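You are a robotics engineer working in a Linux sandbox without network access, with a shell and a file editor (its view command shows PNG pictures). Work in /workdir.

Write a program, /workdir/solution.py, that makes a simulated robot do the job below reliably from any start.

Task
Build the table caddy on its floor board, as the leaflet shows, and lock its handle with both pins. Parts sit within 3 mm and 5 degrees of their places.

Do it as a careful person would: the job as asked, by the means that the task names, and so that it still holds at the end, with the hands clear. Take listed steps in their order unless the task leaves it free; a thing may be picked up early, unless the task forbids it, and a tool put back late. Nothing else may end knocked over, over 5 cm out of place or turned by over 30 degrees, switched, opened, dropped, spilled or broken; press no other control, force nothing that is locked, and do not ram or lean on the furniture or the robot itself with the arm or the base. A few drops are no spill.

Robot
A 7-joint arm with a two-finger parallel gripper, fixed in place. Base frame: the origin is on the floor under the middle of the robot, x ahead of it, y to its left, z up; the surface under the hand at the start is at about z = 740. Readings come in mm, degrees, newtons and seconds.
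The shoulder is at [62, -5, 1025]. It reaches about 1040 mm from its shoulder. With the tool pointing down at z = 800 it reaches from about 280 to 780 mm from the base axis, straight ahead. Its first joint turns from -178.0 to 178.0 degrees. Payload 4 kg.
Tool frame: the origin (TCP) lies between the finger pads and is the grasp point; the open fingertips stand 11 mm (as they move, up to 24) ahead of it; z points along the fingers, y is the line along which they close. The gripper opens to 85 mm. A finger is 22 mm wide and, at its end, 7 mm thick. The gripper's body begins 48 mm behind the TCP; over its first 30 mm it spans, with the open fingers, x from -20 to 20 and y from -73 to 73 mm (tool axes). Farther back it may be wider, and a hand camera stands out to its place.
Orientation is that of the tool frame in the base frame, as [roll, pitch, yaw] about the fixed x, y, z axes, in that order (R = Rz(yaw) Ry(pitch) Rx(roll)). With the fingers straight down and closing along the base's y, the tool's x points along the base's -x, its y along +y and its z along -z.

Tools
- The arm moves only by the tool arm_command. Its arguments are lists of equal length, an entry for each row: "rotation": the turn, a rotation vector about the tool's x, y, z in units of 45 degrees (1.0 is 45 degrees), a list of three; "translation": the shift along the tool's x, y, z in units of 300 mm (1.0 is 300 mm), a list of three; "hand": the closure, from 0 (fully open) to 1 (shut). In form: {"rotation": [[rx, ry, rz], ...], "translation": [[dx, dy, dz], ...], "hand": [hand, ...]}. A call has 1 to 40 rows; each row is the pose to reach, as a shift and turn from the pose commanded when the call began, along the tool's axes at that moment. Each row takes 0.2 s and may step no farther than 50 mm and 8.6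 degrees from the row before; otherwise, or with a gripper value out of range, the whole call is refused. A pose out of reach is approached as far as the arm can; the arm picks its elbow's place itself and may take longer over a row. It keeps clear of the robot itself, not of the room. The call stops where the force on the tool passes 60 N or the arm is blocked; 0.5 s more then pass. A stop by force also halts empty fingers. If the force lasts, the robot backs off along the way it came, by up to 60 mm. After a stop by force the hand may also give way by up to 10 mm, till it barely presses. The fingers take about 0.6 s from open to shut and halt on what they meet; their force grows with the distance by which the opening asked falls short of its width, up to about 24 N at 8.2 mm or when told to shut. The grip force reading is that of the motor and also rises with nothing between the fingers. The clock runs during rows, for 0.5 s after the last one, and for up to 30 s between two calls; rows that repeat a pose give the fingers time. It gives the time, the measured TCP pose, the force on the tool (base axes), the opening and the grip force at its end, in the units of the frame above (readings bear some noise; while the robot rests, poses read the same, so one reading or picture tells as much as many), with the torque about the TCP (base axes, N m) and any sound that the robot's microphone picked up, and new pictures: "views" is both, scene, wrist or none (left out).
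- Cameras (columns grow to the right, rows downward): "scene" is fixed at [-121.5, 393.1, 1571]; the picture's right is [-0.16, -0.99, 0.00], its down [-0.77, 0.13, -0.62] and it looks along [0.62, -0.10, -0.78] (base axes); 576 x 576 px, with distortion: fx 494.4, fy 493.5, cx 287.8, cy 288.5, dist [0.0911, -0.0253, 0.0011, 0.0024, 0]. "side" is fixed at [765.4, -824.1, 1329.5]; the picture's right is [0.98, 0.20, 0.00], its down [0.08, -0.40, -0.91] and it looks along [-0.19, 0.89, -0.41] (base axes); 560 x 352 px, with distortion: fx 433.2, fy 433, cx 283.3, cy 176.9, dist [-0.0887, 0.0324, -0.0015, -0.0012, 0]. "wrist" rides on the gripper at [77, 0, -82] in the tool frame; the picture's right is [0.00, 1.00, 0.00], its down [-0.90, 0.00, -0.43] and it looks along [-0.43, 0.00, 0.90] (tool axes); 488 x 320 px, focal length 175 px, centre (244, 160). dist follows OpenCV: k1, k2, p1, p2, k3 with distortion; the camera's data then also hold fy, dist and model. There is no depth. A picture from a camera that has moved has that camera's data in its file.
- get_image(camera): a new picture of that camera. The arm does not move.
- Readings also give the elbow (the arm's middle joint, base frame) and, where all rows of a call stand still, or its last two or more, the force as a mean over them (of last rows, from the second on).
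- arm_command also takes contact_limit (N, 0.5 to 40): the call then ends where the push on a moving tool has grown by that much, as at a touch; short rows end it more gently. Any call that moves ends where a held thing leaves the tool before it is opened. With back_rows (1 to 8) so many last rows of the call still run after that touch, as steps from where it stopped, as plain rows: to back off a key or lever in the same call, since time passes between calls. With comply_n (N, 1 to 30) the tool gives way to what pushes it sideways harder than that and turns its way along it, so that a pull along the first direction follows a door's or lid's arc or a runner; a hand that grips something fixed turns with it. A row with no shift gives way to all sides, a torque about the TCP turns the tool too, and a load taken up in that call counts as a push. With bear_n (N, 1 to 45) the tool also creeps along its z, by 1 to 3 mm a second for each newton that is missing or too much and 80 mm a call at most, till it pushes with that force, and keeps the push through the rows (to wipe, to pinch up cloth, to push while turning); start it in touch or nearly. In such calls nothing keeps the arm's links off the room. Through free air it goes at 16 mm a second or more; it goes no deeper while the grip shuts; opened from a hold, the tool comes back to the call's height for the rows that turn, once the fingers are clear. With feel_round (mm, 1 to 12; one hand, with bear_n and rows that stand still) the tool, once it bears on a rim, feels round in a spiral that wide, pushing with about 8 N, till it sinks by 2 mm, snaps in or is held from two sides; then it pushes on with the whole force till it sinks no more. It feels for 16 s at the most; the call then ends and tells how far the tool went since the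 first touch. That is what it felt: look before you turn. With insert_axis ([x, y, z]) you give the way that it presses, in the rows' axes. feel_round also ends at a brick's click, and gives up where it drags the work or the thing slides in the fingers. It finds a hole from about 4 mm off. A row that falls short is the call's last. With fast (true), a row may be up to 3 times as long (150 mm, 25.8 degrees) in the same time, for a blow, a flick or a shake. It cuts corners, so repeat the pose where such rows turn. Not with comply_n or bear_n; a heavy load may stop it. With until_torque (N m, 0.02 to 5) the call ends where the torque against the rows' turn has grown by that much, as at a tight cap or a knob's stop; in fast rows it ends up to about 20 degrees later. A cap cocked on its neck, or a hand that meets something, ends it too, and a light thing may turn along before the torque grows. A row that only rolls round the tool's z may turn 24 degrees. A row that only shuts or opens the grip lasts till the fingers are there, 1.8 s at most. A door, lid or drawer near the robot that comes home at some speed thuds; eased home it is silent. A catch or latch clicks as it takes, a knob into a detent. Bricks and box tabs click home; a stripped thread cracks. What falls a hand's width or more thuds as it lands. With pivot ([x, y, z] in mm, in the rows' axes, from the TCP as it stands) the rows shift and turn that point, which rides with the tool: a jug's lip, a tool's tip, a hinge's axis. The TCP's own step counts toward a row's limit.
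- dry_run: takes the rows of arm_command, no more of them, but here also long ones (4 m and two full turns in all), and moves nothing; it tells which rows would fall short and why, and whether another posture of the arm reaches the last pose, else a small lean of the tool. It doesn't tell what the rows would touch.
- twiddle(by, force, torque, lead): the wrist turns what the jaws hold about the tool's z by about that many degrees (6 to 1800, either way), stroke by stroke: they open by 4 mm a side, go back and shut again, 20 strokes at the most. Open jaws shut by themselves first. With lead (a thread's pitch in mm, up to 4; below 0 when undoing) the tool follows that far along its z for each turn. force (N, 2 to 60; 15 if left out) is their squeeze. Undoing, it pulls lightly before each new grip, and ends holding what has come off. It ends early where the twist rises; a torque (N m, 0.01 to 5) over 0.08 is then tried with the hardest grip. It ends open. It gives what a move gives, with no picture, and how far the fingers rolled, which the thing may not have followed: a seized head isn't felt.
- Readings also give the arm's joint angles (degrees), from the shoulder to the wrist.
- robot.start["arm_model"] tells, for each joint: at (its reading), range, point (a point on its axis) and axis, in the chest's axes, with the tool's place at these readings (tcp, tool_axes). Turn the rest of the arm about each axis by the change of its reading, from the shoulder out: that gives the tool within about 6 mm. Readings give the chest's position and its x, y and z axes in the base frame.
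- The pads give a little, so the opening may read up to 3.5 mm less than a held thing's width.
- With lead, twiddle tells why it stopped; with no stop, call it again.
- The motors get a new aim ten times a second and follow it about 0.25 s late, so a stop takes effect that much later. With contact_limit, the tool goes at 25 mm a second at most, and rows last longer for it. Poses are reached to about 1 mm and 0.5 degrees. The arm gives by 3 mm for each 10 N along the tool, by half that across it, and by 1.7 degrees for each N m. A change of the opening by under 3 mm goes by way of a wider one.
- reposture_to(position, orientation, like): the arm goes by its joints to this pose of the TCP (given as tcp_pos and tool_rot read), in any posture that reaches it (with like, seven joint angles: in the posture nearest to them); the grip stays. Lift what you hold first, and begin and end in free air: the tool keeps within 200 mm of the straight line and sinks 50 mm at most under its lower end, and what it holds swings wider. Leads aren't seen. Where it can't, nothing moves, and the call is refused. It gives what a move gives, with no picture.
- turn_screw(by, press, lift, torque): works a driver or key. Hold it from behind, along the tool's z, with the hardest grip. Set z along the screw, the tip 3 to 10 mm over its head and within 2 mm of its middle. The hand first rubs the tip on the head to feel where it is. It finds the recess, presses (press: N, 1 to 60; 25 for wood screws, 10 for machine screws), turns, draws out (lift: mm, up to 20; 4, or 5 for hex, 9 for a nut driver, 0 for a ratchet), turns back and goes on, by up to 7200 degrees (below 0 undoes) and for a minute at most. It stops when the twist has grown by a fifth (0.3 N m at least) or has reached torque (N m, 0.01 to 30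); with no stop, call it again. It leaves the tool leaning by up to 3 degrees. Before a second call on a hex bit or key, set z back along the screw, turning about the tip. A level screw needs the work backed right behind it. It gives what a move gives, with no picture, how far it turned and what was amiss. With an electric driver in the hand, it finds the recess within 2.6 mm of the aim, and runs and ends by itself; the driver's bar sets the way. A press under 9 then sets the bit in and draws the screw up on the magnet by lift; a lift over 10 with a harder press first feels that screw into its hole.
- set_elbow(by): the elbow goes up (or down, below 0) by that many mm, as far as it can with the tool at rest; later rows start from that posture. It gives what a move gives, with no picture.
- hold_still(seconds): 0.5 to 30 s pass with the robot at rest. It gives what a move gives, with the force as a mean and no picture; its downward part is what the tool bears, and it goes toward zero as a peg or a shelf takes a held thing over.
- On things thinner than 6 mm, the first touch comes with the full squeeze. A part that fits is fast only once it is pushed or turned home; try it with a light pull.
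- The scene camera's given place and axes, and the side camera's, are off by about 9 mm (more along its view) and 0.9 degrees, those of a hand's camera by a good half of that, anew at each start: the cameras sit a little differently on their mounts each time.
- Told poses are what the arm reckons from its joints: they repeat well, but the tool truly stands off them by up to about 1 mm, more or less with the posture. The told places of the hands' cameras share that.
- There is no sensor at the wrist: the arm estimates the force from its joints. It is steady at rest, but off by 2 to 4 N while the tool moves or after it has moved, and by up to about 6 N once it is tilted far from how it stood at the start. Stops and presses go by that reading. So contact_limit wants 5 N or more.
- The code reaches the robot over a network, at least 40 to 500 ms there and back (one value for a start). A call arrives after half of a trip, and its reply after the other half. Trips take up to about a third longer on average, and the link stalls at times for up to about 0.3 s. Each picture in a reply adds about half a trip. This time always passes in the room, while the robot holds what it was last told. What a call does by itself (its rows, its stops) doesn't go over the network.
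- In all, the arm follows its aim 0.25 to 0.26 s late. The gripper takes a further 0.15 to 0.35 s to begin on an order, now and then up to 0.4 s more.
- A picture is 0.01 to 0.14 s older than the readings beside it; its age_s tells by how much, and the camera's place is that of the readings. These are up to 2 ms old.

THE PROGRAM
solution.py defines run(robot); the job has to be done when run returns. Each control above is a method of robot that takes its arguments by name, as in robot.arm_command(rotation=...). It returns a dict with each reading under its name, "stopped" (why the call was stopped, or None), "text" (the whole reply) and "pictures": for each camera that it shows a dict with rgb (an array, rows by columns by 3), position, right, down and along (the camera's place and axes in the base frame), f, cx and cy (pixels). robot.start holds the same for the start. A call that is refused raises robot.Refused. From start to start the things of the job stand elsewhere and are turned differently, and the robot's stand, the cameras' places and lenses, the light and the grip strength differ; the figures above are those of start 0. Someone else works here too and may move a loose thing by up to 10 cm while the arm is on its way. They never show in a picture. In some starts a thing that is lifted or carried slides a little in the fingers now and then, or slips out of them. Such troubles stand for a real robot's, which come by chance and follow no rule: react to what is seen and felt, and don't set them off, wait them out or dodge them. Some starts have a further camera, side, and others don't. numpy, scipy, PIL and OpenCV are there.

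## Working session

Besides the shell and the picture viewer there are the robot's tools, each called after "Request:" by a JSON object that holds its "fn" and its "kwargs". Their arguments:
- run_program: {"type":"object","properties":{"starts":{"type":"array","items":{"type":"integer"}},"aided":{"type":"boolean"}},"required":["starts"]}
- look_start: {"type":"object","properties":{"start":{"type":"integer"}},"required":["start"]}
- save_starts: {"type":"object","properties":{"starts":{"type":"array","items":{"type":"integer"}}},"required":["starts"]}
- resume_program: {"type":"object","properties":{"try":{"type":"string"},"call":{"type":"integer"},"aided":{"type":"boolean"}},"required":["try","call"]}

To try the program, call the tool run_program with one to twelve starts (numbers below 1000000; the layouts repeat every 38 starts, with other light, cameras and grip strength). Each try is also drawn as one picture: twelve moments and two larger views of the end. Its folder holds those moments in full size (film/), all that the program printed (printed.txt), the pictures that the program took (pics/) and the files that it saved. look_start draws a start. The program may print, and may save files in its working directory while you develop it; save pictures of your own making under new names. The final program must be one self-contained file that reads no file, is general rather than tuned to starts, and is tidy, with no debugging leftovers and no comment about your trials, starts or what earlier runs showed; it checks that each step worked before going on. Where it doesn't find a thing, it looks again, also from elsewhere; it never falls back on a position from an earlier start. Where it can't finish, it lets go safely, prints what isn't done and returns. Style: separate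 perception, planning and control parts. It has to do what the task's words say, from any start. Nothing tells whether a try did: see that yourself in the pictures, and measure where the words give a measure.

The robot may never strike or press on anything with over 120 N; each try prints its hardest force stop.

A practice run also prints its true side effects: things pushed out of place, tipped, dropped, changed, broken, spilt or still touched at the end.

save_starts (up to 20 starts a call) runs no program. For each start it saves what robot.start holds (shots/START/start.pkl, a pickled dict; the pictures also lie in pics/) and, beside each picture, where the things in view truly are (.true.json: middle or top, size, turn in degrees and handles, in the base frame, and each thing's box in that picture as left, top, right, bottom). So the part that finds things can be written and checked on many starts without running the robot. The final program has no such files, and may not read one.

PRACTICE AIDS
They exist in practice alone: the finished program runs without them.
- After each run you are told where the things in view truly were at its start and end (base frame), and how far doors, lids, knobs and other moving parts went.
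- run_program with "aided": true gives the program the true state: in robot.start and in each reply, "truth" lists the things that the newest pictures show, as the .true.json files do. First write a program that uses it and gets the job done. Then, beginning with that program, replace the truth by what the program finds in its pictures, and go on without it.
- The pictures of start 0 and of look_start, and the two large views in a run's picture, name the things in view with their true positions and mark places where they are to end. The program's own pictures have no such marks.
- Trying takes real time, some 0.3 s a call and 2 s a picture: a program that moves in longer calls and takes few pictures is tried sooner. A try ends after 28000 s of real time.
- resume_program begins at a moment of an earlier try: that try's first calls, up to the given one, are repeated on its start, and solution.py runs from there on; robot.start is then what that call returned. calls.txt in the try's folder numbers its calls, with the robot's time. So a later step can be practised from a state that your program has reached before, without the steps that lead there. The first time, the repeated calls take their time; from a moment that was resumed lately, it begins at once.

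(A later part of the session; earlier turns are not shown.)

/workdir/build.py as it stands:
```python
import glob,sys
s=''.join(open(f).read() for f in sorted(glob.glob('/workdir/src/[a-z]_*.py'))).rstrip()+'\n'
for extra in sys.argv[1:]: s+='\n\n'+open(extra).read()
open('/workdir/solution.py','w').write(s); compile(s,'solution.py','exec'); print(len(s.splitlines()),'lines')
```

Request:
{"fn": "run_program", "kwargs": {"starts": [600,601,602,603,604,605,606,607,608,609,610,611]}}

```text
start 600: the program ran to its end; ended at 785 s after 476 calls; force stops 0; side effects: none; picture: runs/039_start600/film.png
truly, at the start (base frame, mm): caddy floor middle [305.0, 308.0, 748.0], turned -51.0 degrees; end board middle [115.0, 663.0, 845.0], turned 72.0 degrees; side rail middle [578.0, 210.0, 767.0], turned 45.0 degrees; end board middle [177.0, 644.0, 845.0], turned 72.0 degrees; side rail middle [619.0, 169.0, 767.0], turned 45.0 degrees; short divider middle [104.0, 531.0, 767.0], turned -18.0 degrees; handle bar middle [446.0, 397.0, 753.0], turned 153.0 degrees; locking pin middle [207.0, 524.0, 779.0], turned -18.0 degrees; locking pin middle [232.0, 600.0, 779.0], turned -18.0 degrees; parts board middle [567.0, 221.0, 750.0], turned -45.0 degrees
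truly, at the end (base frame, mm): caddy floor middle [306.0, 309.0, 748.0], turned -51.0 degrees; end board middle [245.0, 382.0, 834.0], turned 40.0 degrees; side rail middle [338.0, 336.0, 798.0], turned -51.0 degrees; end board middle [366.0, 236.0, 834.0], turned 40.0 degrees; side rail middle [273.0, 283.0, 798.0], turned -50.0 degrees; short divider middle [306.0, 309.0, 798.0], turned -140.0 degrees; handle bar middle [305.0, 310.0, 901.0], turned 129.0 degrees; locking pin middle [373.0, 229.0, 913.0], turned 130.0 degrees; locking pin middle [238.0, 392.0, 913.0], turned 129.0 degrees; parts board middle [567.0, 221.0, 750.0], turned -45.0 degrees; parts board middle [159.0, 603.0, 757.0], turned -18.0 degrees
The caddy is built and its handle is locked with both pins.

start 601: the program ran to its end; ended at 597 s after 374 calls; force stops 0; side effects: none; picture: runs/039_start601/film.png
truly, at the start (base frame, mm): caddy floor middle [519.0, 400.0, 748.0], turned 68.0 degrees; end board middle [321.0, 693.0, 845.0], turned 39.0 degrees; side rail middle [700.0, 156.0, 767.0], turned 41.0 degrees; end board middle [362.0, 642.0, 845.0], turned 39.0 degrees; side rail middle [738.0, 112.0, 767.0], turned 41.0 degrees; short divider middle [239.0, 588.0, 767.0], turned -51.0 degrees; handle bar middle [620.0, 234.0, 757.0], turned 26.0 degrees; locking pin middle [321.0, 526.0, 779.0], turned -51.0 degrees; locking pin middle [383.0, 576.0, 779.0], turned -51.0 degrees; parts board middle [324.0, 618.0, 757.0], turned -51.0 degrees
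truly, at the end (base frame, mm): caddy floor middle [519.0, 400.0, 748.0], turned 68.0 degrees; end board middle [554.0, 488.0, 834.0], turned -22.0 degrees; side rail middle [480.0, 415.0, 798.0], turned 68.0 degrees; end board middle [484.0, 311.0, 834.0], turned -22.0 degrees; side rail middle [558.0, 384.0, 798.0], turned 68.0 degrees; short divider middle [519.0, 399.0, 798.0], turned -22.0 degrees; handle bar middle [519.0, 399.0, 901.0], turned 68.0 degrees; locking pin middle [559.0, 497.0, 913.0], turned -112.0 degrees; locking pin middle [480.0, 301.0, 913.0], turned -111.0 degrees; caddy leaflet middle [743.0, 575.0, 873.0], turned -46.0 degrees; parts board middle [690.0, 167.0, 750.0], turned -49.0 degrees; parts board middle [324.0, 618.0, 757.0], turned -51.0 degrees
The caddy is built and its handle is locked with both pins.

start 602: the program ran to its end; ended at 849 s after 510 calls; force stops 0; side effects: none; picture: runs/039_start602/film.png
truly, at the start (base frame, mm): caddy floor middle [519.0, 349.0, 748.0], turned 32.0 degrees; end board middle [343.0, 642.0, 845.0], turned 32.0 degrees; side rail middle [713.0, 149.0, 767.0], turned 46.0 degrees; end board middle [378.0, 587.0, 845.0], turned 32.0 degrees; side rail middle [754.0, 109.0, 767.0], turned 46.0 degrees; short divider middle [249.0, 548.0, 767.0], turned -58.0 degrees; handle bar middle [681.0, 268.0, 757.0], turned 71.0 degrees; locking pin middle [323.0, 476.0, 779.0], turned -58.0 degrees; locking pin middle [391.0, 519.0, 779.0], turned -58.0 degrees; parts board middle [337.0, 568.0, 757.0], turned -58.0 degrees
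truly, at the end (base frame, mm): caddy floor middle [517.0, 347.0, 748.0], turned 33.0 degrees; end board middle [437.0, 296.0, 834.0], turned 123.0 degrees; side rail middle [539.0, 312.0, 798.0], turned 33.0 degrees; end board middle [597.0, 399.0, 834.0], turned -57.0 degrees; side rail middle [494.0, 383.0, 798.0], turned 33.0 degrees; short divider middle [517.0, 347.0, 798.0], turned 122.0 degrees; handle bar middle [516.0, 347.0, 901.0], turned 33.0 degrees; locking pin middle [605.0, 404.0, 913.0], turned 33.0 degrees; locking pin middle [427.0, 290.0, 913.0], turned -147.0 degrees; caddy leaflet middle [732.0, 591.0, 873.0], turned -47.0 degrees; parts board middle [703.0, 159.0, 750.0], turned -44.0 degrees; parts board middle [337.0, 568.0, 757.0], turned -58.0 degrees
The caddy is built and its handle is locked with both pins.

start 603: the program ran to its end; ended at 971 s after 544 calls; force stops 0; side effects: none; picture: runs/039_start603/film.png
truly, at the start (base frame, mm): caddy floor middle [560.0, 458.0, 748.0], turned 118.0 degrees; end board middle [286.0, 675.0, 845.0], turned 45.0 degrees; side rail middle [718.0, 226.0, 767.0], turned 42.0 degrees; end board middle [332.0, 629.0, 845.0], turned 45.0 degrees; side rail middle [757.0, 183.0, 767.0], turned 42.0 degrees; short divider middle [215.0, 562.0, 767.0], turned -45.0 degrees; handle bar middle [431.0, 361.0, 748.0], turned 129.0 degrees; locking pin middle [304.0, 509.0, 779.0], turned -45.0 degrees; locking pin middle [360.0, 565.0, 779.0], turned -45.0 degrees
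truly, at the end (base frame, mm): caddy floor middle [560.0, 458.0, 748.0], turned 119.0 degrees; end board middle [514.0, 542.0, 834.0], turned 29.0 degrees; side rail middle [523.0, 438.0, 798.0], turned -61.0 degrees; end board middle [605.0, 374.0, 834.0], turned 29.0 degrees; side rail middle [597.0, 478.0, 798.0], turned 119.0 degrees; short divider middle [560.0, 458.0, 798.0], turned 29.0 degrees; handle bar middle [560.0, 457.0, 901.0], turned 119.0 degrees; locking pin middle [610.0, 364.0, 913.0], turned -61.0 degrees; locking pin middle [509.0, 550.0, 913.0], turned -61.0 degrees; caddy leaflet middle [720.0, 611.0, 873.0], turned -44.0 degrees; parts board middle [708.0, 237.0, 750.0], turned -48.0 degrees; parts board middle [296.0, 600.0, 757.0], turned -45.0 degrees
The caddy is built and its handle is locked with both pins.

start 604: the program ran to its end; ended at 2432 s after 1761 calls; force stops 0; side effects: none; picture: runs/039_start604/film.png
truly, at the start (base frame, mm): caddy floor middle [440.0, 415.0, 748.0], turned 53.0 degrees; end board middle [200.0, 684.0, 845.0], turned 61.0 degrees; side rail middle [588.0, 227.0, 767.0], turned 31.0 degrees; end board middle [257.0, 653.0, 845.0], turned 61.0 degrees; side rail middle [618.0, 177.0, 767.0], turned 31.0 degrees; short divider middle [165.0, 555.0, 767.0], turned -29.0 degrees; handle bar middle [780.0, 113.0, 748.0], turned -156.0 degrees; locking pin middle [264.0, 529.0, 779.0], turned -29.0 degrees; locking pin middle [303.0, 600.0, 779.0], turned -29.0 degrees
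truly, at the end (base frame, mm): caddy floor middle [441.0, 414.0, 748.0], turned 53.0 degrees; end board middle [498.0, 490.0, 834.0], turned -37.0 degrees; side rail middle [407.0, 439.0, 798.0], turned 53.0 degrees; end board middle [384.0, 338.0, 834.0], turned 143.0 degrees; side rail middle [474.0, 389.0, 798.0], turned 53.0 degrees; short divider middle [441.0, 414.0, 798.0], turned -37.0 degrees; handle bar middle [440.0, 414.0, 901.0], turned -127.0 degrees; locking pin middle [266.0, 531.0, 779.0], turned -29.0 degrees; locking pin middle [303.0, 601.0, 779.0], turned -29.0 degrees; parts board middle [233.0, 617.0, 757.0], turned -28.0 degrees; caddy leaflet middle [661.0, 594.0, 873.0], turned -46.0 degrees; parts board middle [580.0, 240.0, 750.0], turned -59.0 degrees
Stopped: the arm did not get through. Not done: 2 x locking pin, the final check.

start 605: the program ran to its end; ended at 659 s after 429 calls; force stops 0; side effects: none; picture: runs/039_start605/film.png
truly, at the start (base frame, mm): caddy floor middle [390.0, 383.0, 748.0], turned -150.0 degrees; end board middle [146.0, 614.0, 845.0], turned 42.0 degrees; side rail middle [606.0, 117.0, 767.0], turned 38.0 degrees; end board middle [190.0, 566.0, 845.0], turned 42.0 degrees; side rail middle [642.0, 71.0, 767.0], turned 38.0 degrees; short divider middle [70.0, 505.0, 767.0], turned -48.0 degrees; handle bar middle [598.0, 195.0, 757.0], turned -135.0 degrees; locking pin middle [156.0, 448.0, 779.0], turned -48.0 degrees; locking pin middle [215.0, 501.0, 779.0], turned -48.0 degrees; caddy leaflet middle [577.0, 549.0, 873.0], turned -45.0 degrees; parts board middle [597.0, 129.0, 750.0], turned -52.0 degrees
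truly, at the end (base frame, mm): caddy floor middle [391.0, 384.0, 748.0], turned -150.0 degrees; end board middle [309.0, 335.0, 834.0], turned -60.0 degrees; side rail middle [370.0, 420.0, 798.0], turned 31.0 degrees; end board middle [472.0, 432.0, 834.0], turned -59.0 degrees; side rail middle [412.0, 347.0, 798.0], turned 31.0 degrees; short divider middle [391.0, 383.0, 798.0], turned -59.0 degrees; handle bar middle [391.0, 384.0, 901.0], turned 31.0 degrees; locking pin middle [300.0, 330.0, 913.0], turned 31.0 degrees; locking pin middle [482.0, 437.0, 913.0], turned 31.0 degrees; caddy leaflet middle [577.0, 549.0, 873.0], turned -45.0 degrees; parts board middle [154.0, 540.0, 757.0], turned -48.0 degrees; parts board middle [597.0, 129.0, 750.0], turned -52.0 degrees
The caddy is built and its handle is locked with both pins.

start 606: the program ran to its end; ended at 629 s after 382 calls; force stops 0; side effects: none; picture: runs/039_start606/film.png
truly, at the start (base frame, mm): caddy floor middle [471.0, 404.0, 748.0], turned 129.0 degrees; end board middle [208.0, 633.0, 845.0], turned 53.0 degrees; side rail middle [638.0, 120.0, 767.0], turned 63.0 degrees; end board middle [260.0, 594.0, 845.0], turned 53.0 degrees; side rail middle [689.0, 94.0, 767.0], turned 63.0 degrees; short divider middle [154.0, 511.0, 767.0], turned -37.0 degrees; handle bar middle [546.0, 194.0, 757.0], turned -130.0 degrees; locking pin middle [249.0, 471.0, 779.0], turned -37.0 degrees; locking pin middle [297.0, 535.0, 779.0], turned -37.0 degrees; parts board middle [624.0, 127.0, 750.0], turned -27.0 degrees
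truly, at the end (base frame, mm): caddy floor middle [470.0, 404.0, 748.0], turned 130.0 degrees; end board middle [410.0, 477.0, 834.0], turned 40.0 degrees; side rail middle [503.0, 431.0, 798.0], turned -50.0 degrees; end board middle [531.0, 331.0, 834.0], turned 40.0 degrees; side rail middle [438.0, 377.0, 798.0], turned 130.0 degrees; short divider middle [470.0, 404.0, 798.0], turned -140.0 degrees; handle bar middle [471.0, 403.0, 901.0], turned -50.0 degrees; locking pin middle [538.0, 322.0, 913.0], turned 130.0 degrees; locking pin middle [403.0, 484.0, 913.0], turned -50.0 degrees; caddy leaflet middle [655.0, 512.0, 873.0], turned -46.0 degrees; parts board middle [229.0, 561.0, 757.0], turned -37.0 degrees; parts board middle [624.0, 127.0, 750.0], turned -27.0 degrees
The caddy is built and its handle is locked with both pins.

start 607: the program ran to its end; ended at 1120 s after 558 calls; force stops 0; side effects: none; picture: runs/039_start607/film.png
truly, at the start (base frame, mm): caddy floor middle [481.0, 421.0, 748.0], turned 58.0 degrees; end board middle [201.0, 764.0, 845.0], turned 38.0 degrees; side rail middle [648.0, 281.0, 767.0], turned 45.0 degrees; end board middle [241.0, 712.0, 845.0], turned 38.0 degrees; side rail middle [689.0, 240.0, 767.0], turned 45.0 degrees; short divider middle [116.0, 660.0, 767.0], turned -52.0 degrees; handle bar middle [740.0, 196.0, 748.0], turned 45.0 degrees; locking pin middle [197.0, 597.0, 779.0], turned -52.0 degrees; locking pin middle [261.0, 645.0, 779.0], turned -52.0 degrees; parts board middle [202.0, 689.0, 757.0], turned -52.0 degrees
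truly, at the end (base frame, mm): caddy floor middle [481.0, 422.0, 748.0], turned 58.0 degrees; end board middle [532.0, 502.0, 834.0], turned -32.0 degrees; side rail middle [545.0, 361.0, 751.0], turned 51.0 degrees; end board middle [430.0, 342.0, 834.0], turned 148.0 degrees; side rail middle [446.0, 445.0, 798.0], turned 58.0 degrees; short divider middle [116.0, 660.0, 767.0], turned -52.0 degrees; handle bar middle [740.0, 196.0, 748.0], turned 45.0 degrees; locking pin middle [197.0, 597.0, 779.0], turned -52.0 degrees; locking pin middle [261.0, 645.0, 779.0], turned -52.0 degrees; parts board middle [638.0, 291.0, 750.0], turned -45.0 degrees
Stopped: no way to bring the side rail 1 to its place. Not done: 1 x side rail, 1 x divider, 1 x handle bar, 2 x locking pin, the final check.

start 608: the program ran to its end; ended at 826 s after 518 calls; force stops 0; side effects: none; picture: runs/039_start608/film.png
truly, at the start (base frame, mm): caddy floor middle [510.0, 331.0, 748.0], turned 70.0 degrees; end board middle [244.0, 601.0, 845.0], turned 51.0 degrees; side rail middle [692.0, 91.0, 767.0], turned 37.0 degrees; end board middle [295.0, 560.0, 845.0], turned 51.0 degrees; side rail middle [727.0, 45.0, 767.0], turned 37.0 degrees; short divider middle [186.0, 480.0, 767.0], turned -39.0 degrees; handle bar middle [686.0, 148.0, 757.0], turned -144.0 degrees; locking pin middle [280.0, 438.0, 779.0], turned -39.0 degrees; locking pin middle [330.0, 500.0, 779.0], turned -39.0 degrees; parts board middle [683.0, 103.0, 750.0], turned -53.0 degrees
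truly, at the end (base frame, mm): caddy floor middle [510.0, 331.0, 748.0], turned 70.0 degrees; end board middle [477.0, 242.0, 834.0], turned -20.0 degrees; side rail middle [470.0, 346.0, 798.0], turned 70.0 degrees; end board middle [542.0, 420.0, 834.0], turned -20.0 degrees; side rail middle [549.0, 317.0, 798.0], turned -110.0 degrees; short divider middle [509.0, 332.0, 798.0], turned -20.0 degrees; handle bar middle [510.0, 333.0, 901.0], turned -110.0 degrees; locking pin middle [545.0, 432.0, 913.0], turned 70.0 degrees; locking pin middle [474.0, 233.0, 913.0], turned 70.0 degrees; caddy leaflet middle [683.0, 514.0, 873.0], turned -45.0 degrees; parts board middle [683.0, 103.0, 750.0], turned -53.0 degrees; parts board middle [262.0, 527.0, 757.0], turned -39.0 degrees
The caddy is built and its handle is locked with both pins.

start 609: the program ran to its end; ended at 708 s after 426 calls; force stops 0; side effects: none; picture: runs/039_start609/film.png
truly, at the start (base frame, mm): caddy floor middle [490.0, 497.0, 748.0], turned -164.0 degrees; end board middle [185.0, 759.0, 845.0], turned 52.0 degrees; side rail middle [640.0, 293.0, 767.0], turned 46.0 degrees; end board middle [236.0, 720.0, 845.0], turned 52.0 degrees; side rail middle [682.0, 253.0, 767.0], turned 46.0 degrees; short divider middle [129.0, 638.0, 767.0], turned -38.0 degrees; handle bar middle [413.0, 310.0, 754.0], turned 150.0 degrees; locking pin middle [223.0, 597.0, 779.0], turned -38.0 degrees; locking pin middle [272.0, 660.0, 779.0], turned -38.0 degrees; parts board middle [629.0, 304.0, 750.0], turned -44.0 degrees
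truly, at the end (base frame, mm): caddy floor middle [490.0, 498.0, 748.0], turned -164.0 degrees; end board middle [581.0, 524.0, 834.0], turned 106.0 degrees; side rail middle [501.0, 457.0, 798.0], turned 16.0 degrees; end board middle [398.0, 472.0, 834.0], turned 106.0 degrees; side rail middle [478.0, 538.0, 798.0], turned 16.0 degrees; short divider middle [490.0, 498.0, 798.0], turned 106.0 degrees; handle bar middle [489.0, 498.0, 901.0], turned 16.0 degrees; locking pin middle [388.0, 469.0, 913.0], turned -164.0 degrees; locking pin middle [591.0, 526.0, 913.0], turned -164.0 degrees; caddy leaflet middle [648.0, 691.0, 873.0], turned -45.0 degrees; parts board middle [629.0, 304.0, 750.0], turned -44.0 degrees; parts board middle [207.0, 688.0, 757.0], turned -38.0 degrees
The caddy is built and its handle is locked with both pins.

start 610: the program ran to its end; ended at 666 s after 452 calls; force stops 0; side effects: none; picture: runs/039_start610/film.png
truly, at the start (base frame, mm): caddy floor middle [434.0, 400.0, 748.0], turned 29.0 degrees; end board middle [220.0, 629.0, 845.0], turned 40.0 degrees; side rail middle [595.0, 145.0, 767.0], turned 42.0 degrees; end board middle [262.0, 579.0, 845.0], turned 40.0 degrees; side rail middle [633.0, 102.0, 767.0], turned 42.0 degrees; short divider middle [140.0, 522.0, 767.0], turned -50.0 degrees; handle bar middle [516.0, 156.0, 757.0], turned 60.0 degrees; locking pin middle [224.0, 462.0, 779.0], turned -50.0 degrees; locking pin middle [285.0, 514.0, 779.0], turned -50.0 degrees; parts board middle [224.0, 554.0, 757.0], turned -50.0 degrees
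truly, at the end (base frame, mm): caddy floor middle [435.0, 400.0, 748.0], turned 29.0 degrees; end board middle [517.0, 446.0, 834.0], turned 119.0 degrees; side rail middle [414.0, 436.0, 798.0], turned 29.0 degrees; end board middle [352.0, 353.0, 834.0], turned -61.0 degrees; side rail middle [455.0, 363.0, 798.0], turned 29.0 degrees; short divider middle [434.0, 400.0, 798.0], turned -61.0 degrees; handle bar middle [435.0, 399.0, 901.0], turned 29.0 degrees; locking pin middle [343.0, 347.0, 913.0], turned 29.0 degrees; locking pin middle [527.0, 451.0, 913.0], turned -151.0 degrees; caddy leaflet middle [652.0, 550.0, 873.0], turned -44.0 degrees; parts board middle [224.0, 554.0, 757.0], turned -50.0 degrees; parts board middle [585.0, 156.0, 750.0], turned -48.0 degrees
The caddy is built and its handle is locked with both pins.

start 611: the program ran to its end; ended at 622 s after 401 calls; force stops 0; side effects: none; picture: runs/039_start611/film.png
truly, at the start (base frame, mm): caddy floor middle [441.0, 439.0, 748.0], turned -47.0 degrees; end board middle [143.0, 648.0, 845.0], turned 56.0 degrees; side rail middle [628.0, 176.0, 767.0], turned 53.0 degrees; end board middle [197.0, 611.0, 845.0], turned 56.0 degrees; side rail middle [675.0, 141.0, 767.0], turned 53.0 degrees; short divider middle [95.0, 523.0, 767.0], turned -34.0 degrees; handle bar middle [327.0, 297.0, 748.0], turned -71.0 degrees; locking pin middle [192.0, 488.0, 779.0], turned -34.0 degrees; locking pin middle [237.0, 554.0, 779.0], turned -34.0 degrees; caddy leaflet middle [607.0, 576.0, 873.0], turned -46.0 degrees
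truly, at the end (base frame, mm): caddy floor middle [441.0, 441.0, 748.0], turned -47.0 degrees; end board middle [376.0, 510.0, 834.0], turned 43.0 degrees; side rail middle [472.0, 470.0, 798.0], turned -47.0 degrees; end board middle [506.0, 371.0, 834.0], turned 43.0 degrees; side rail middle [410.0, 412.0, 798.0], turned -47.0 degrees; short divider middle [441.0, 441.0, 798.0], turned -137.0 degrees; handle bar middle [441.0, 441.0, 901.0], turned 133.0 degrees; locking pin middle [512.0, 363.0, 913.0], turned 133.0 degrees; locking pin middle [369.0, 518.0, 913.0], turned 133.0 degrees; caddy leaflet middle [607.0, 576.0, 873.0], turned -46.0 degrees; parts board middle [168.0, 577.0, 757.0], turned -34.0 degrees; parts board middle [616.0, 185.0, 750.0], turned -37.0 degrees
The caddy is built and its handle is locked with both pins.
```

View /workdir/runs/039_start604/film.png

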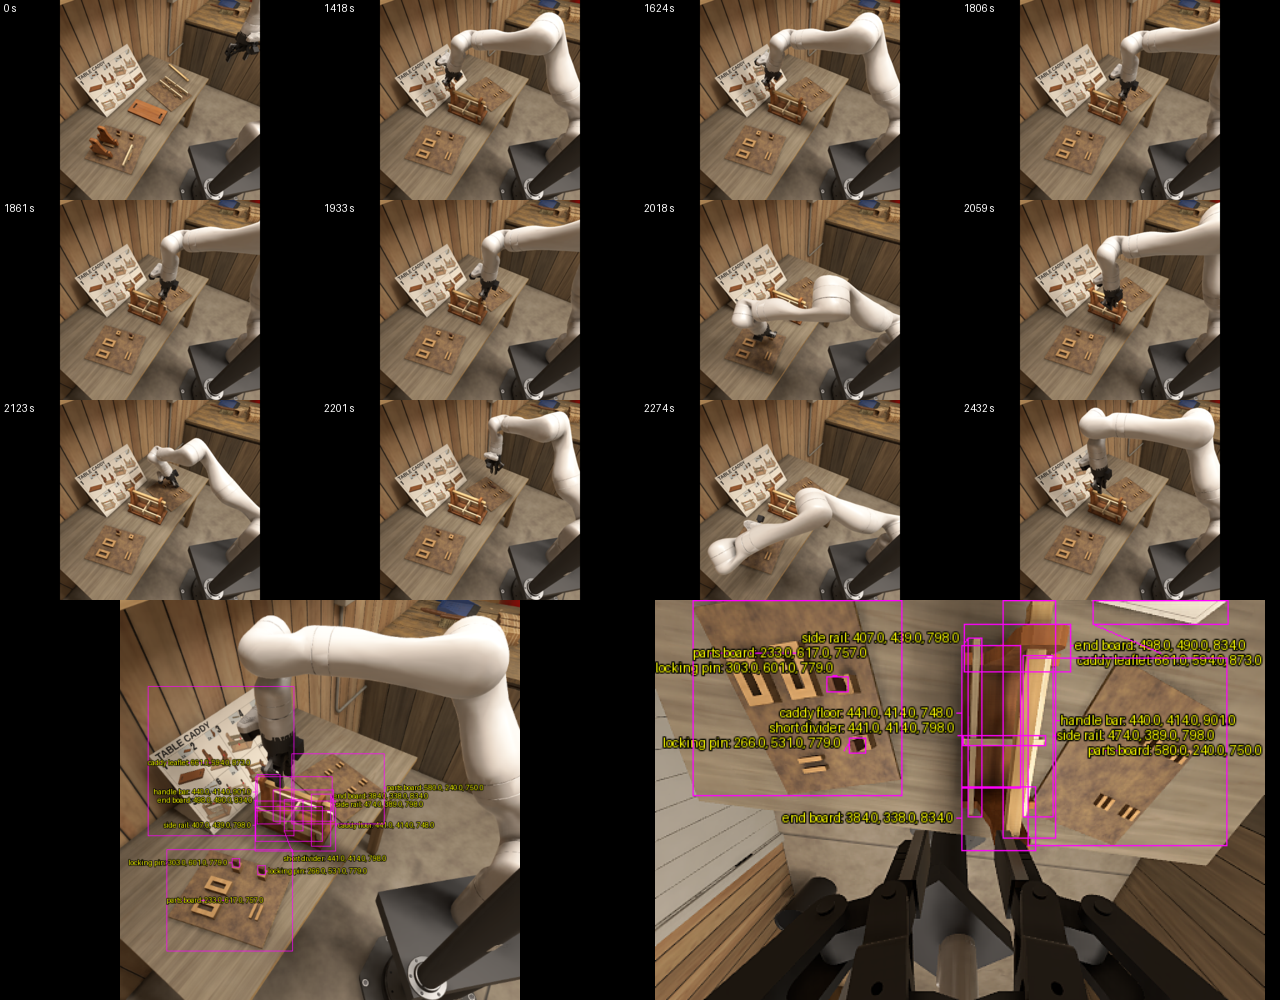

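View /workdir/runs/039_start607/film.png

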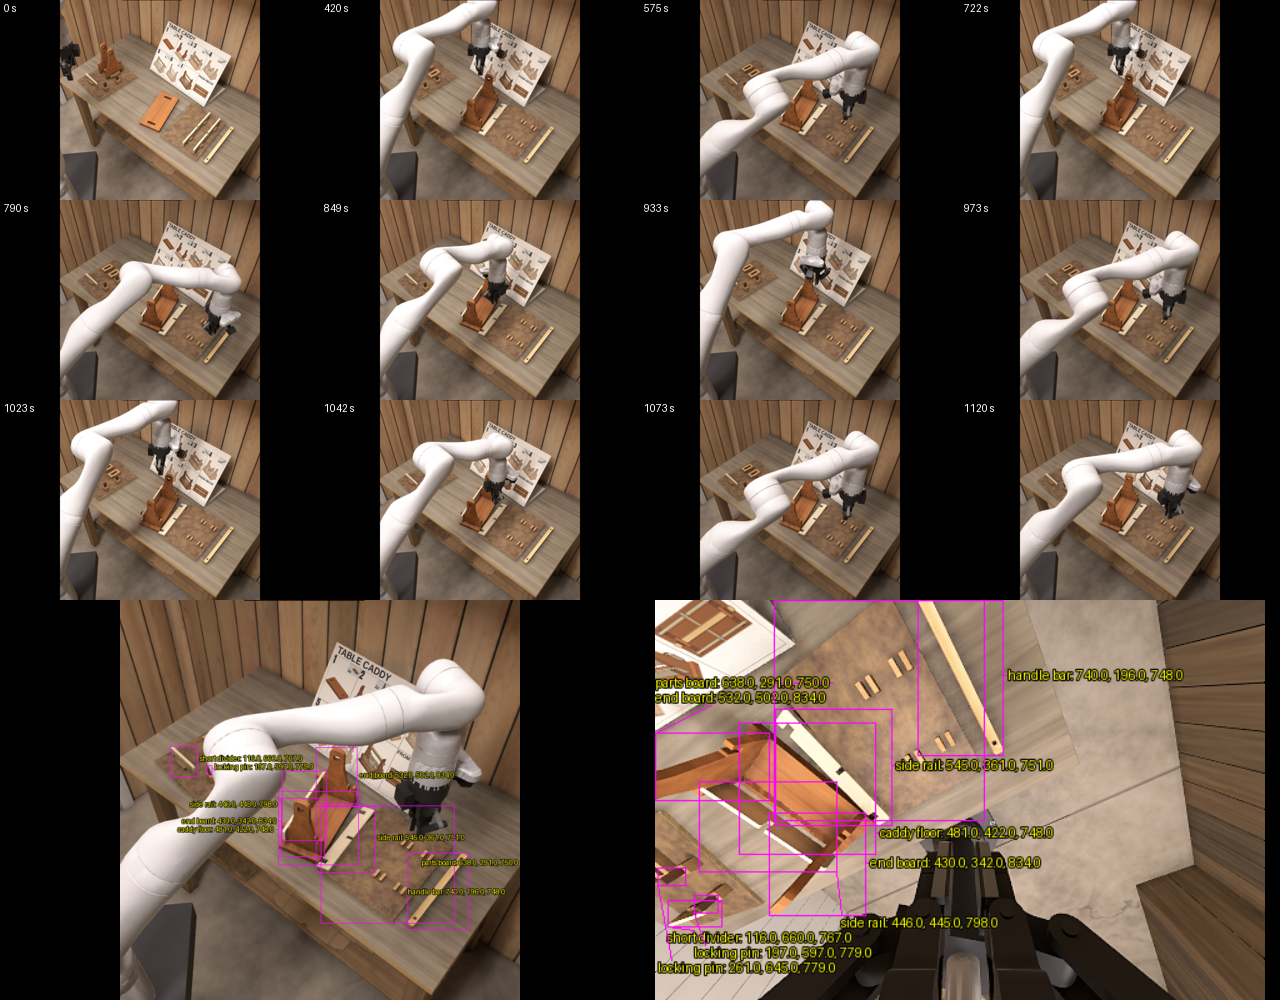

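```bash
cd /workdir && sed -n 300,420p runs/039_start604/calls.txt | cut -c1-170
```

```text
300 465.3 s arm_command
301 466.4 s hold_still
302 466.5 s get_image
303 466.7 s get_image
304 468.9 s arm_command
305 470.0 s hold_still
306 470.1 s get_image
307 470.3 s get_image
308 472.5 s arm_command
309 473.6 s hold_still
310 473.7 s get_image
311 473.9 s get_image
312 476.2 s arm_command
313 477.4 s arm_command
314 478.6 s arm_command
315 479.8 s arm_command
316 485.2 s arm_command
317 486.3 s hold_still
318 486.4 s get_image
319 486.5 s get_image
320 488.7 s arm_command
321 490.5 s arm_command
322 491.6 s hold_still
323 491.6 s get_image
324 491.8 s get_image
325 493.9 s arm_command
326 502.5 s arm_command
327 507.1 s arm_command
328 508.3 s arm_command
329 509.4 s arm_command
330 511.0 s arm_command
331 513.0 s arm_command
332 514.1 s hold_still
333 514.2 s get_image
334 514.4 s get_image
335 517.9 s arm_command
336 519.0 s hold_still
337 519.1 s get_image
338 519.2 s get_image
339 519.4 s get_image
340 523.5 s arm_command
341 529.2 s arm_command
342 530.3 s hold_still
343 530.4 s get_image
344 530.5 s get_image
345 531.8 s arm_command
346 534.0 s arm_command
347 535.4 s arm_command
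348 536.6 s arm_command
349 537.9 s arm_command
350 539.5 s arm_command
351 542.1 s arm_command
352 547.5 s arm_command
353 548.6 s hold_still
354 548.6 s get_image
355 548.8 s get_image
356 552.0 s arm_command
357 553.1 s hold_still
358 553.2 s get_image
359 553.3 s get_image
360 555.0 s arm_command
361 556.1 s arm_command
362 557.3 s arm_command
363 558.5 s arm_command
364 560.3 s arm_command
365 561.5 s arm_command
366 562.9 s arm_command
367 565.6 s arm_command
368 566.7 s hold_still
369 566.8 s get_image
370 567.0 s get_image
371 570.3 s arm_command
372 571.4 s hold_still
373 571.5 s get_image
374 571.6 s get_image
375 576.4 s arm_command
376 577.5 s hold_still
377 577.6 s get_image
378 577.7 s get_image
379 577.9 s get_image
380 582.8 s arm_command
381 583.8 s hold_still
382 583.9 s get_image
383 584.1 s get_image
384 587.4 s arm_command
385 588.5 s hold_still
386 588.6 s get_image
387 588.7 s get_image
388 590.3 s arm_command
389 591.6 s arm_command
390 592.8 s arm_command
391 594.0 s arm_command
392 595.7 s arm_command
393 596.8 s arm_command
394 598.2 s arm_command
395 601.0 s arm_command
396 602.1 s hold_still
397 602.2 s get_image
398 602.3 s get_image
399 605.5 s arm_command
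400 606.6 s hold_still
401 606.7 s get_image
402 606.8 s get_image
403 608.5 s arm_command
404 609.6 s arm_command
405 610.8 s arm_command
406 612.0 s arm_command
407 613.4 s arm_command
408 614.6 s arm_command
409 616.0 s arm_command
410 618.8 s arm_command
411 620.0 s hold_still
412 620.1 s get_image
413 620.2 s get_image
414 623.4 s arm_command
415 624.5 s hold_still
416 624.6 s get_image
417 624.8 s get_image
418 626.4 s arm_command
419 627.6 s arm_command
420 628.8 s arm_command
```

```bash
cd /workdir && cp solution.py solution_clean_v11.py && python build.py x_debug.py && cat x_debug.py | head -150; ls runs/039_start604/pics | sed -n 1,3p; ls runs/039_start604/pics | wc -l
```

```text
2769 lines
import pickle, time, traceback, sys
np.set_printoptions(suppress=True,precision=2,linewidth=200)
_LOG=open('log.txt','w'); _D={'n':0,'truth':None,'t':0,'calls':0,'pics':0}
def _p(*a): print(f"[{_D['calls']:3d} {_D['t']:5.0f}]",*a,file=_LOG,flush=True)
def _p6(T): return np.r_[T[:3,3],turn_vector(T[:3,:3])]
class _Robot:
    def __init__(s,r): s.r=r; s.start=r.start; s.Refused=r.Refused
    def __getattr__(s,k):
        f=getattr(s.r,k)
        def g(**kw):
            rep=f(**kw); _D['calls']+=1; _D['t']=rep.get('time',_D['t']) or _D['t']
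            if rep.get('truth'): _D['truth']=rep['truth']
            if k!='get_image':
                _D['last']=rep
                snd=[l for l in rep['text'].splitlines() if 'sound' in l.lower() or 'heard' in l.lower() or 'leant' in l]
                if any('leant' in l for l in snd): print('LEANT',_D['calls'],snd)
                if rep.get('stopped') or snd or k=='set_elbow' or (k=='arm_command' and 'contact_limit' in kw): _p('   ',k,len(kw.get('hand',[])),np.array(rep['tcp_pos']),'F',np.array(rep['force']),'w',rep['width'],(rep.get('stopped') or '')[:45],np.array(rep['joint angles']) if k=='set_elbow' else '',snd or '')
            return rep
        return g
_NAMES={END_BOARD:'end board',RAIL:'side rail',DIVIDER:'short divider',BAR:'handle bar',PIN:'locking pin',FLOOR:'caddy floor'}
def _err(b):
    c=[t for t in _D['truth'] or [] if t['name']==_NAMES.get(b.shape)]
    if not c: return ''
    t=min(c,key=lambda t:np.linalg.norm(t['centre']-b.middle())); return f"err {np.round(b.middle()-t['centre'],1)} tilt {t['tilt']}"
def _overlay(views,bodies,scene,tag):
    ims=[]
    for v in views[:3]:
        S=EdgeSamples(v,bodies,solids_of(scene.things())); s=2 if v.name=='wrist' else 4
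        im=cv2.resize(v.rgb,None,fx=s,fy=s,interpolation=cv2.INTER_CUBIC)
        if S.count:
            off,con=S.measure(1.5)
            for p,o,c in zip(S.pixels,off,con):
                q=(p+0.5)*s-0.5; cv2.circle(im,(int(q[0]*16),int(q[1]*16)),12,(0,255,0) if abs(o)<0.7 and c>0.04 else (255,0,255),-1,cv2.LINE_AA,4)
        if v.name!='wrist':
            c=np.clip(v.project(bodies[-1].middle())[0],80,v.size-80).astype(int); im=im[(c[1]-80)*s:(c[1]+80)*s,(c[0]-70)*s:(c[0]+70)*s]
        ims.append(cv2.copyMakeBorder(im,0,max(0,640-im.shape[0]),0,0,0)[:640])
    cv2.imwrite(f"o{_D['calls']:03d}_{tag}.jpg",np.hstack(ims)[...,::-1],[1,88])
def _state(scene):
    B=[scene.hand,scene.grip,scene.floor,scene.leaflet,*scene.kits.values(),*scene.parts.values()]
    return dict(bodies={b.name:(b.local.copy(),b.parent.name if b.parent else None,b in scene.placed) for b in B},anchors={b.name:b.anchor for b in B},mounts={n:m.local.copy() for n,m in scene.mounts.items()},usual=scene.usual)
def _dump(scene,views,tag,extra):
    vs=[dict(name=v.name,png=cv2.imencode('.png',v.rgb)[1],told=v.told,focal=v.focal,centre=v.centre,dist=v.distortion,boxes=(v.robot_boxes.centre,v.robot_boxes.half,v.robot_boxes.axes)) for v in views]
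    pickle.dump(dict(state=_state(scene),views=vs,truth=_D['truth'],extra=extra),open(f"d{_D['calls']:03d}_{tag}.pkl",'wb'))
def _wrap(cls,name,pre=None,post=None):
    f=getattr(cls,name)
    def g(self,*a,**k):
        x=pre(self,*a,**k) if pre else None
        r=f(self,*a,**k)
        if post: post(self,x,r,*a,**k)
        return r
    setattr(cls,name,g)
def _sup(s,views,bodies): return ' '.join(f'{v.name[:2]}{a:.2f}/{n}' for v in views[:3] for a,n in [s.support([v],bodies)])
def _pre_up(s,b,views,*a,**k): _dump(s,views,'up',b.name); return b.pose
def _post_up(s,x,r,b,views,*a,**k):
    _p('follow_up',b.name,r,'moved',_p6(inverse(x)@b.pose),f'barx {s.bar.local[0,3]:.1f}' if s.bar.parent is s.floor else '',_sup(s,views,[b]),_err(b)); _overlay(views,s.family(b.lineage()[-1])[:-1]+[s.family(b.lineage()[-1])[-1]],s,'up')
def _pre_hold(s,b,views,*a,**k): _dump(s,views,'hold',b.name)
def _post_hold(s,x,r,b,views,*a,**k): _p('hold',b.name,r[0],'9.9' if r[1] else '0.0','UNCLEAR'*bool(r[2]),'slid',_p6(s.in_hand(b)@inverse(_D['anchor'])),_sup(s,views,[b]),_err(b)); _overlay(views,[b],s,'hold')
_wrap(Scene,'follow_up',_pre_up,_post_up); _wrap(Scene,'follow_hold',_pre_hold,_post_hold)
_wrap(Scene,'find',lambda s,b,views,*a,**k:_dump(s,views,'find',(b.name,a)) if _D['calls']>40 else None,lambda s,x,r,b,views,*a,**k:_p('find',b.name,r,_p6(b.pose),f'{s.support(views,[b])[0]:.2f}',_err(b)))
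def _desc(s,g,part): return f'{"ROUGH "*g.rough}w{g.width:.0f} tip{np.round(apply(g.tool,Z*fingertip(g.width)))} tilt{np.degrees(np.arccos(min(1,-(part@g.tool)[2,2]))):.0f}'
_wrap(Worker,'take',lambda s,part,g:_p('TAKE',part.name,_desc(s,g,part.pose)),lambda s,x,r,*a:(_D.update(anchor=s.held.anchor),_p('  taken w',s.arm.width,np.array(s.arm.joints))))
_wrap(Worker,'put',lambda s,st:_p('PUT',st.parent and st.parent.name,_p6(st.local),_desc(s,s.grasp,st.pose)))
_wrap(Worker,'enter_hole',lambda s,st:_p('ENTER',_p6(st.local),_desc(s,s.grasp,st.pose)))
_wrap(Worker,'push_home',lambda s,st:_p('HOME',round(s.to_go(st),1)))
_wrap(Worker,'straighten_arm',lambda s:_p('STRAIGHTEN',np.array(s.arm.joints)))
_wrap(Worker,'show_hold',lambda s,st:_p('SHOW'))
_wrap(Worker,'seek',lambda s,b,*a:_p('SEEK',b.name,b.middle()))
_wrap(Worker,'views_around',lambda s,b:_p('EXAMINE',b))
_wrap(Worker,'lay_down',lambda s,st:_p('LAY',_p6(st.pose)))
_wrap(Job,'inspect',lambda s:_p('INSPECT'),lambda s,x,r:_p('  ',{n:np.round(_p6(p.local),1).tolist() for n,p in s.scene.parts.items()}))
_wrap(Worker,'push_in',None,lambda s,x,r,st,*a:_p('  pushed: short',round(s.to_go(st),1),'off',_p6(inverse(st.pose)@s.held.pose),np.array(s.arm.joints)))
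def _post_drag(s,x,r,views):
    w=s.floor.pose[:3,0]; tr=[t for t in _D['truth'] or [] if t['name']=='caddy floor']; _D['drag']=_D.get('drag',0)+min(r,20)*(r>1.5)
    _p('DRAG',round(r,1),'lean',[round(np.degrees(np.arcsin(p.local[0,2])),1) for p in s.family(s.floor) if p.shape is END_BOARD],'bar',_p6(inverse(s.floor.pose)@s.bar.pose)[:3],*([ 'true',round((tr[0]['centre']-s.floor.middle())@w,1),tr[0]['tilt'],[t['centre'][2] for t in _D['truth'] if t['name'] in('end board','handle bar')]] if tr else []))
_wrap(Scene,'follow_drag',None,_post_drag)
_ti=Trouble.__init__
def _tinit(s,*a): Exception.__init__(s,*a); _p('TROUBLE',*a); _D.setdefault('tr',[]).append(f"{_D['calls']}:{a[0][4:40]}")
Trouble.__init__=_tinit
_sd=Job.stand_down
def _sd2(s):
    _p(traceback.format_exc()); _sd(s)
Job.stand_down=_sd2
_run=run
def run(robot):
    t=time.process_time()
    try: _run(_Robot(robot))
    except Exception: _p(traceback.format_exc()); print(traceback.format_exc()[-300:])
    _p('cpu',time.process_time()-t); print('troubles:',len(_D.get('tr',[])),list(dict.fromkeys(_D.get('tr',[])))[:4],'t',_D['t'])
000_scene.json
000_scene.png
000_side.json
1000
```

Request:
{"fn": "run_program", "kwargs": {"starts": [604,607]}}

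```text
start 604: the program ran to its end; ended at 840 s after 554 calls; force stops 0; side effects: none; picture: runs/040_start604/film.png
truly, at the start (base frame, mm): caddy floor middle [440.0, 415.0, 748.0], turned 53.0 degrees; end board middle [200.0, 684.0, 845.0], turned 61.0 degrees; side rail middle [588.0, 227.0, 767.0], turned 31.0 degrees; end board middle [257.0, 653.0, 845.0], turned 61.0 degrees; side rail middle [618.0, 177.0, 767.0], turned 31.0 degrees; short divider middle [165.0, 555.0, 767.0], turned -29.0 degrees; handle bar middle [780.0, 113.0, 748.0], turned -156.0 degrees; locking pin middle [264.0, 529.0, 779.0], turned -29.0 degrees; locking pin middle [303.0, 600.0, 779.0], turned -29.0 degrees
truly, at the end (base frame, mm): caddy floor middle [440.0, 415.0, 748.0], turned 53.0 degrees; end board middle [497.0, 489.0, 834.0], turned -37.0 degrees; side rail middle [407.0, 440.0, 798.0], turned 53.0 degrees; end board middle [383.0, 339.0, 834.0], turned 143.0 degrees; side rail middle [474.0, 389.0, 798.0], turned 53.0 degrees; short divider middle [440.0, 414.0, 798.0], turned -37.0 degrees; handle bar middle [441.0, 415.0, 901.0], turned -127.0 degrees; locking pin middle [505.0, 499.0, 913.0], turned -127.0 degrees; locking pin middle [377.0, 331.0, 913.0], turned -127.0 degrees; caddy leaflet middle [661.0, 594.0, 873.0], turned -46.0 degrees; parts board middle [580.0, 239.0, 750.0], turned -59.0 degrees; parts board middle [232.0, 616.0, 757.0], turned -28.0 degrees
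The caddy is built and its handle is locked with both pins.
troubles: 3 ['143:side rail 2 is not where it was', '245:handle bar is not where it was', '282:handle bar is not where it was'] t 839.8

start 607: the program ran to its end; ended at 1172 s after 687 calls; force stops 0; side effects: none; picture: runs/040_start607/film.png
truly, at the start (base frame, mm): caddy floor middle [481.0, 421.0, 748.0], turned 58.0 degrees; end board middle [201.0, 764.0, 845.0], turned 38.0 degrees; side rail middle [648.0, 281.0, 767.0], turned 45.0 degrees; end board middle [241.0, 712.0, 845.0], turned 38.0 degrees; side rail middle [689.0, 240.0, 767.0], turned 45.0 degrees; short divider middle [116.0, 660.0, 767.0], turned -52.0 degrees; handle bar middle [740.0, 196.0, 748.0], turned 45.0 degrees; locking pin middle [197.0, 597.0, 779.0], turned -52.0 degrees; locking pin middle [261.0, 645.0, 779.0], turned -52.0 degrees; parts board middle [202.0, 689.0, 757.0], turned -52.0 degrees
truly, at the end (base frame, mm): caddy floor middle [482.0, 423.0, 748.0], turned 58.0 degrees; end board middle [532.0, 503.0, 834.0], turned -32.0 degrees; side rail middle [517.0, 400.0, 798.0], turned 58.0 degrees; end board middle [431.0, 342.0, 834.0], turned 148.0 degrees; side rail middle [446.0, 445.0, 798.0], turned -122.0 degrees; short divider middle [481.0, 423.0, 798.0], turned 148.0 degrees; handle bar middle [482.0, 423.0, 901.0], turned 58.0 degrees; locking pin middle [426.0, 334.0, 913.0], turned 58.0 degrees; locking pin middle [539.0, 512.0, 913.0], turned -122.0 degrees; caddy leaflet middle [659.0, 653.0, 873.0], turned -51.0 degrees; parts board middle [638.0, 291.0, 750.0], turned -45.0 degrees
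The caddy is built and its handle is locked with both pins.
troubles: 10 ['156:side rail 2 is not where it was', '197:side rail 2 has shifted', '222:end kit is not where it was', '236:end kit is not where it was'] t 1171.1
```

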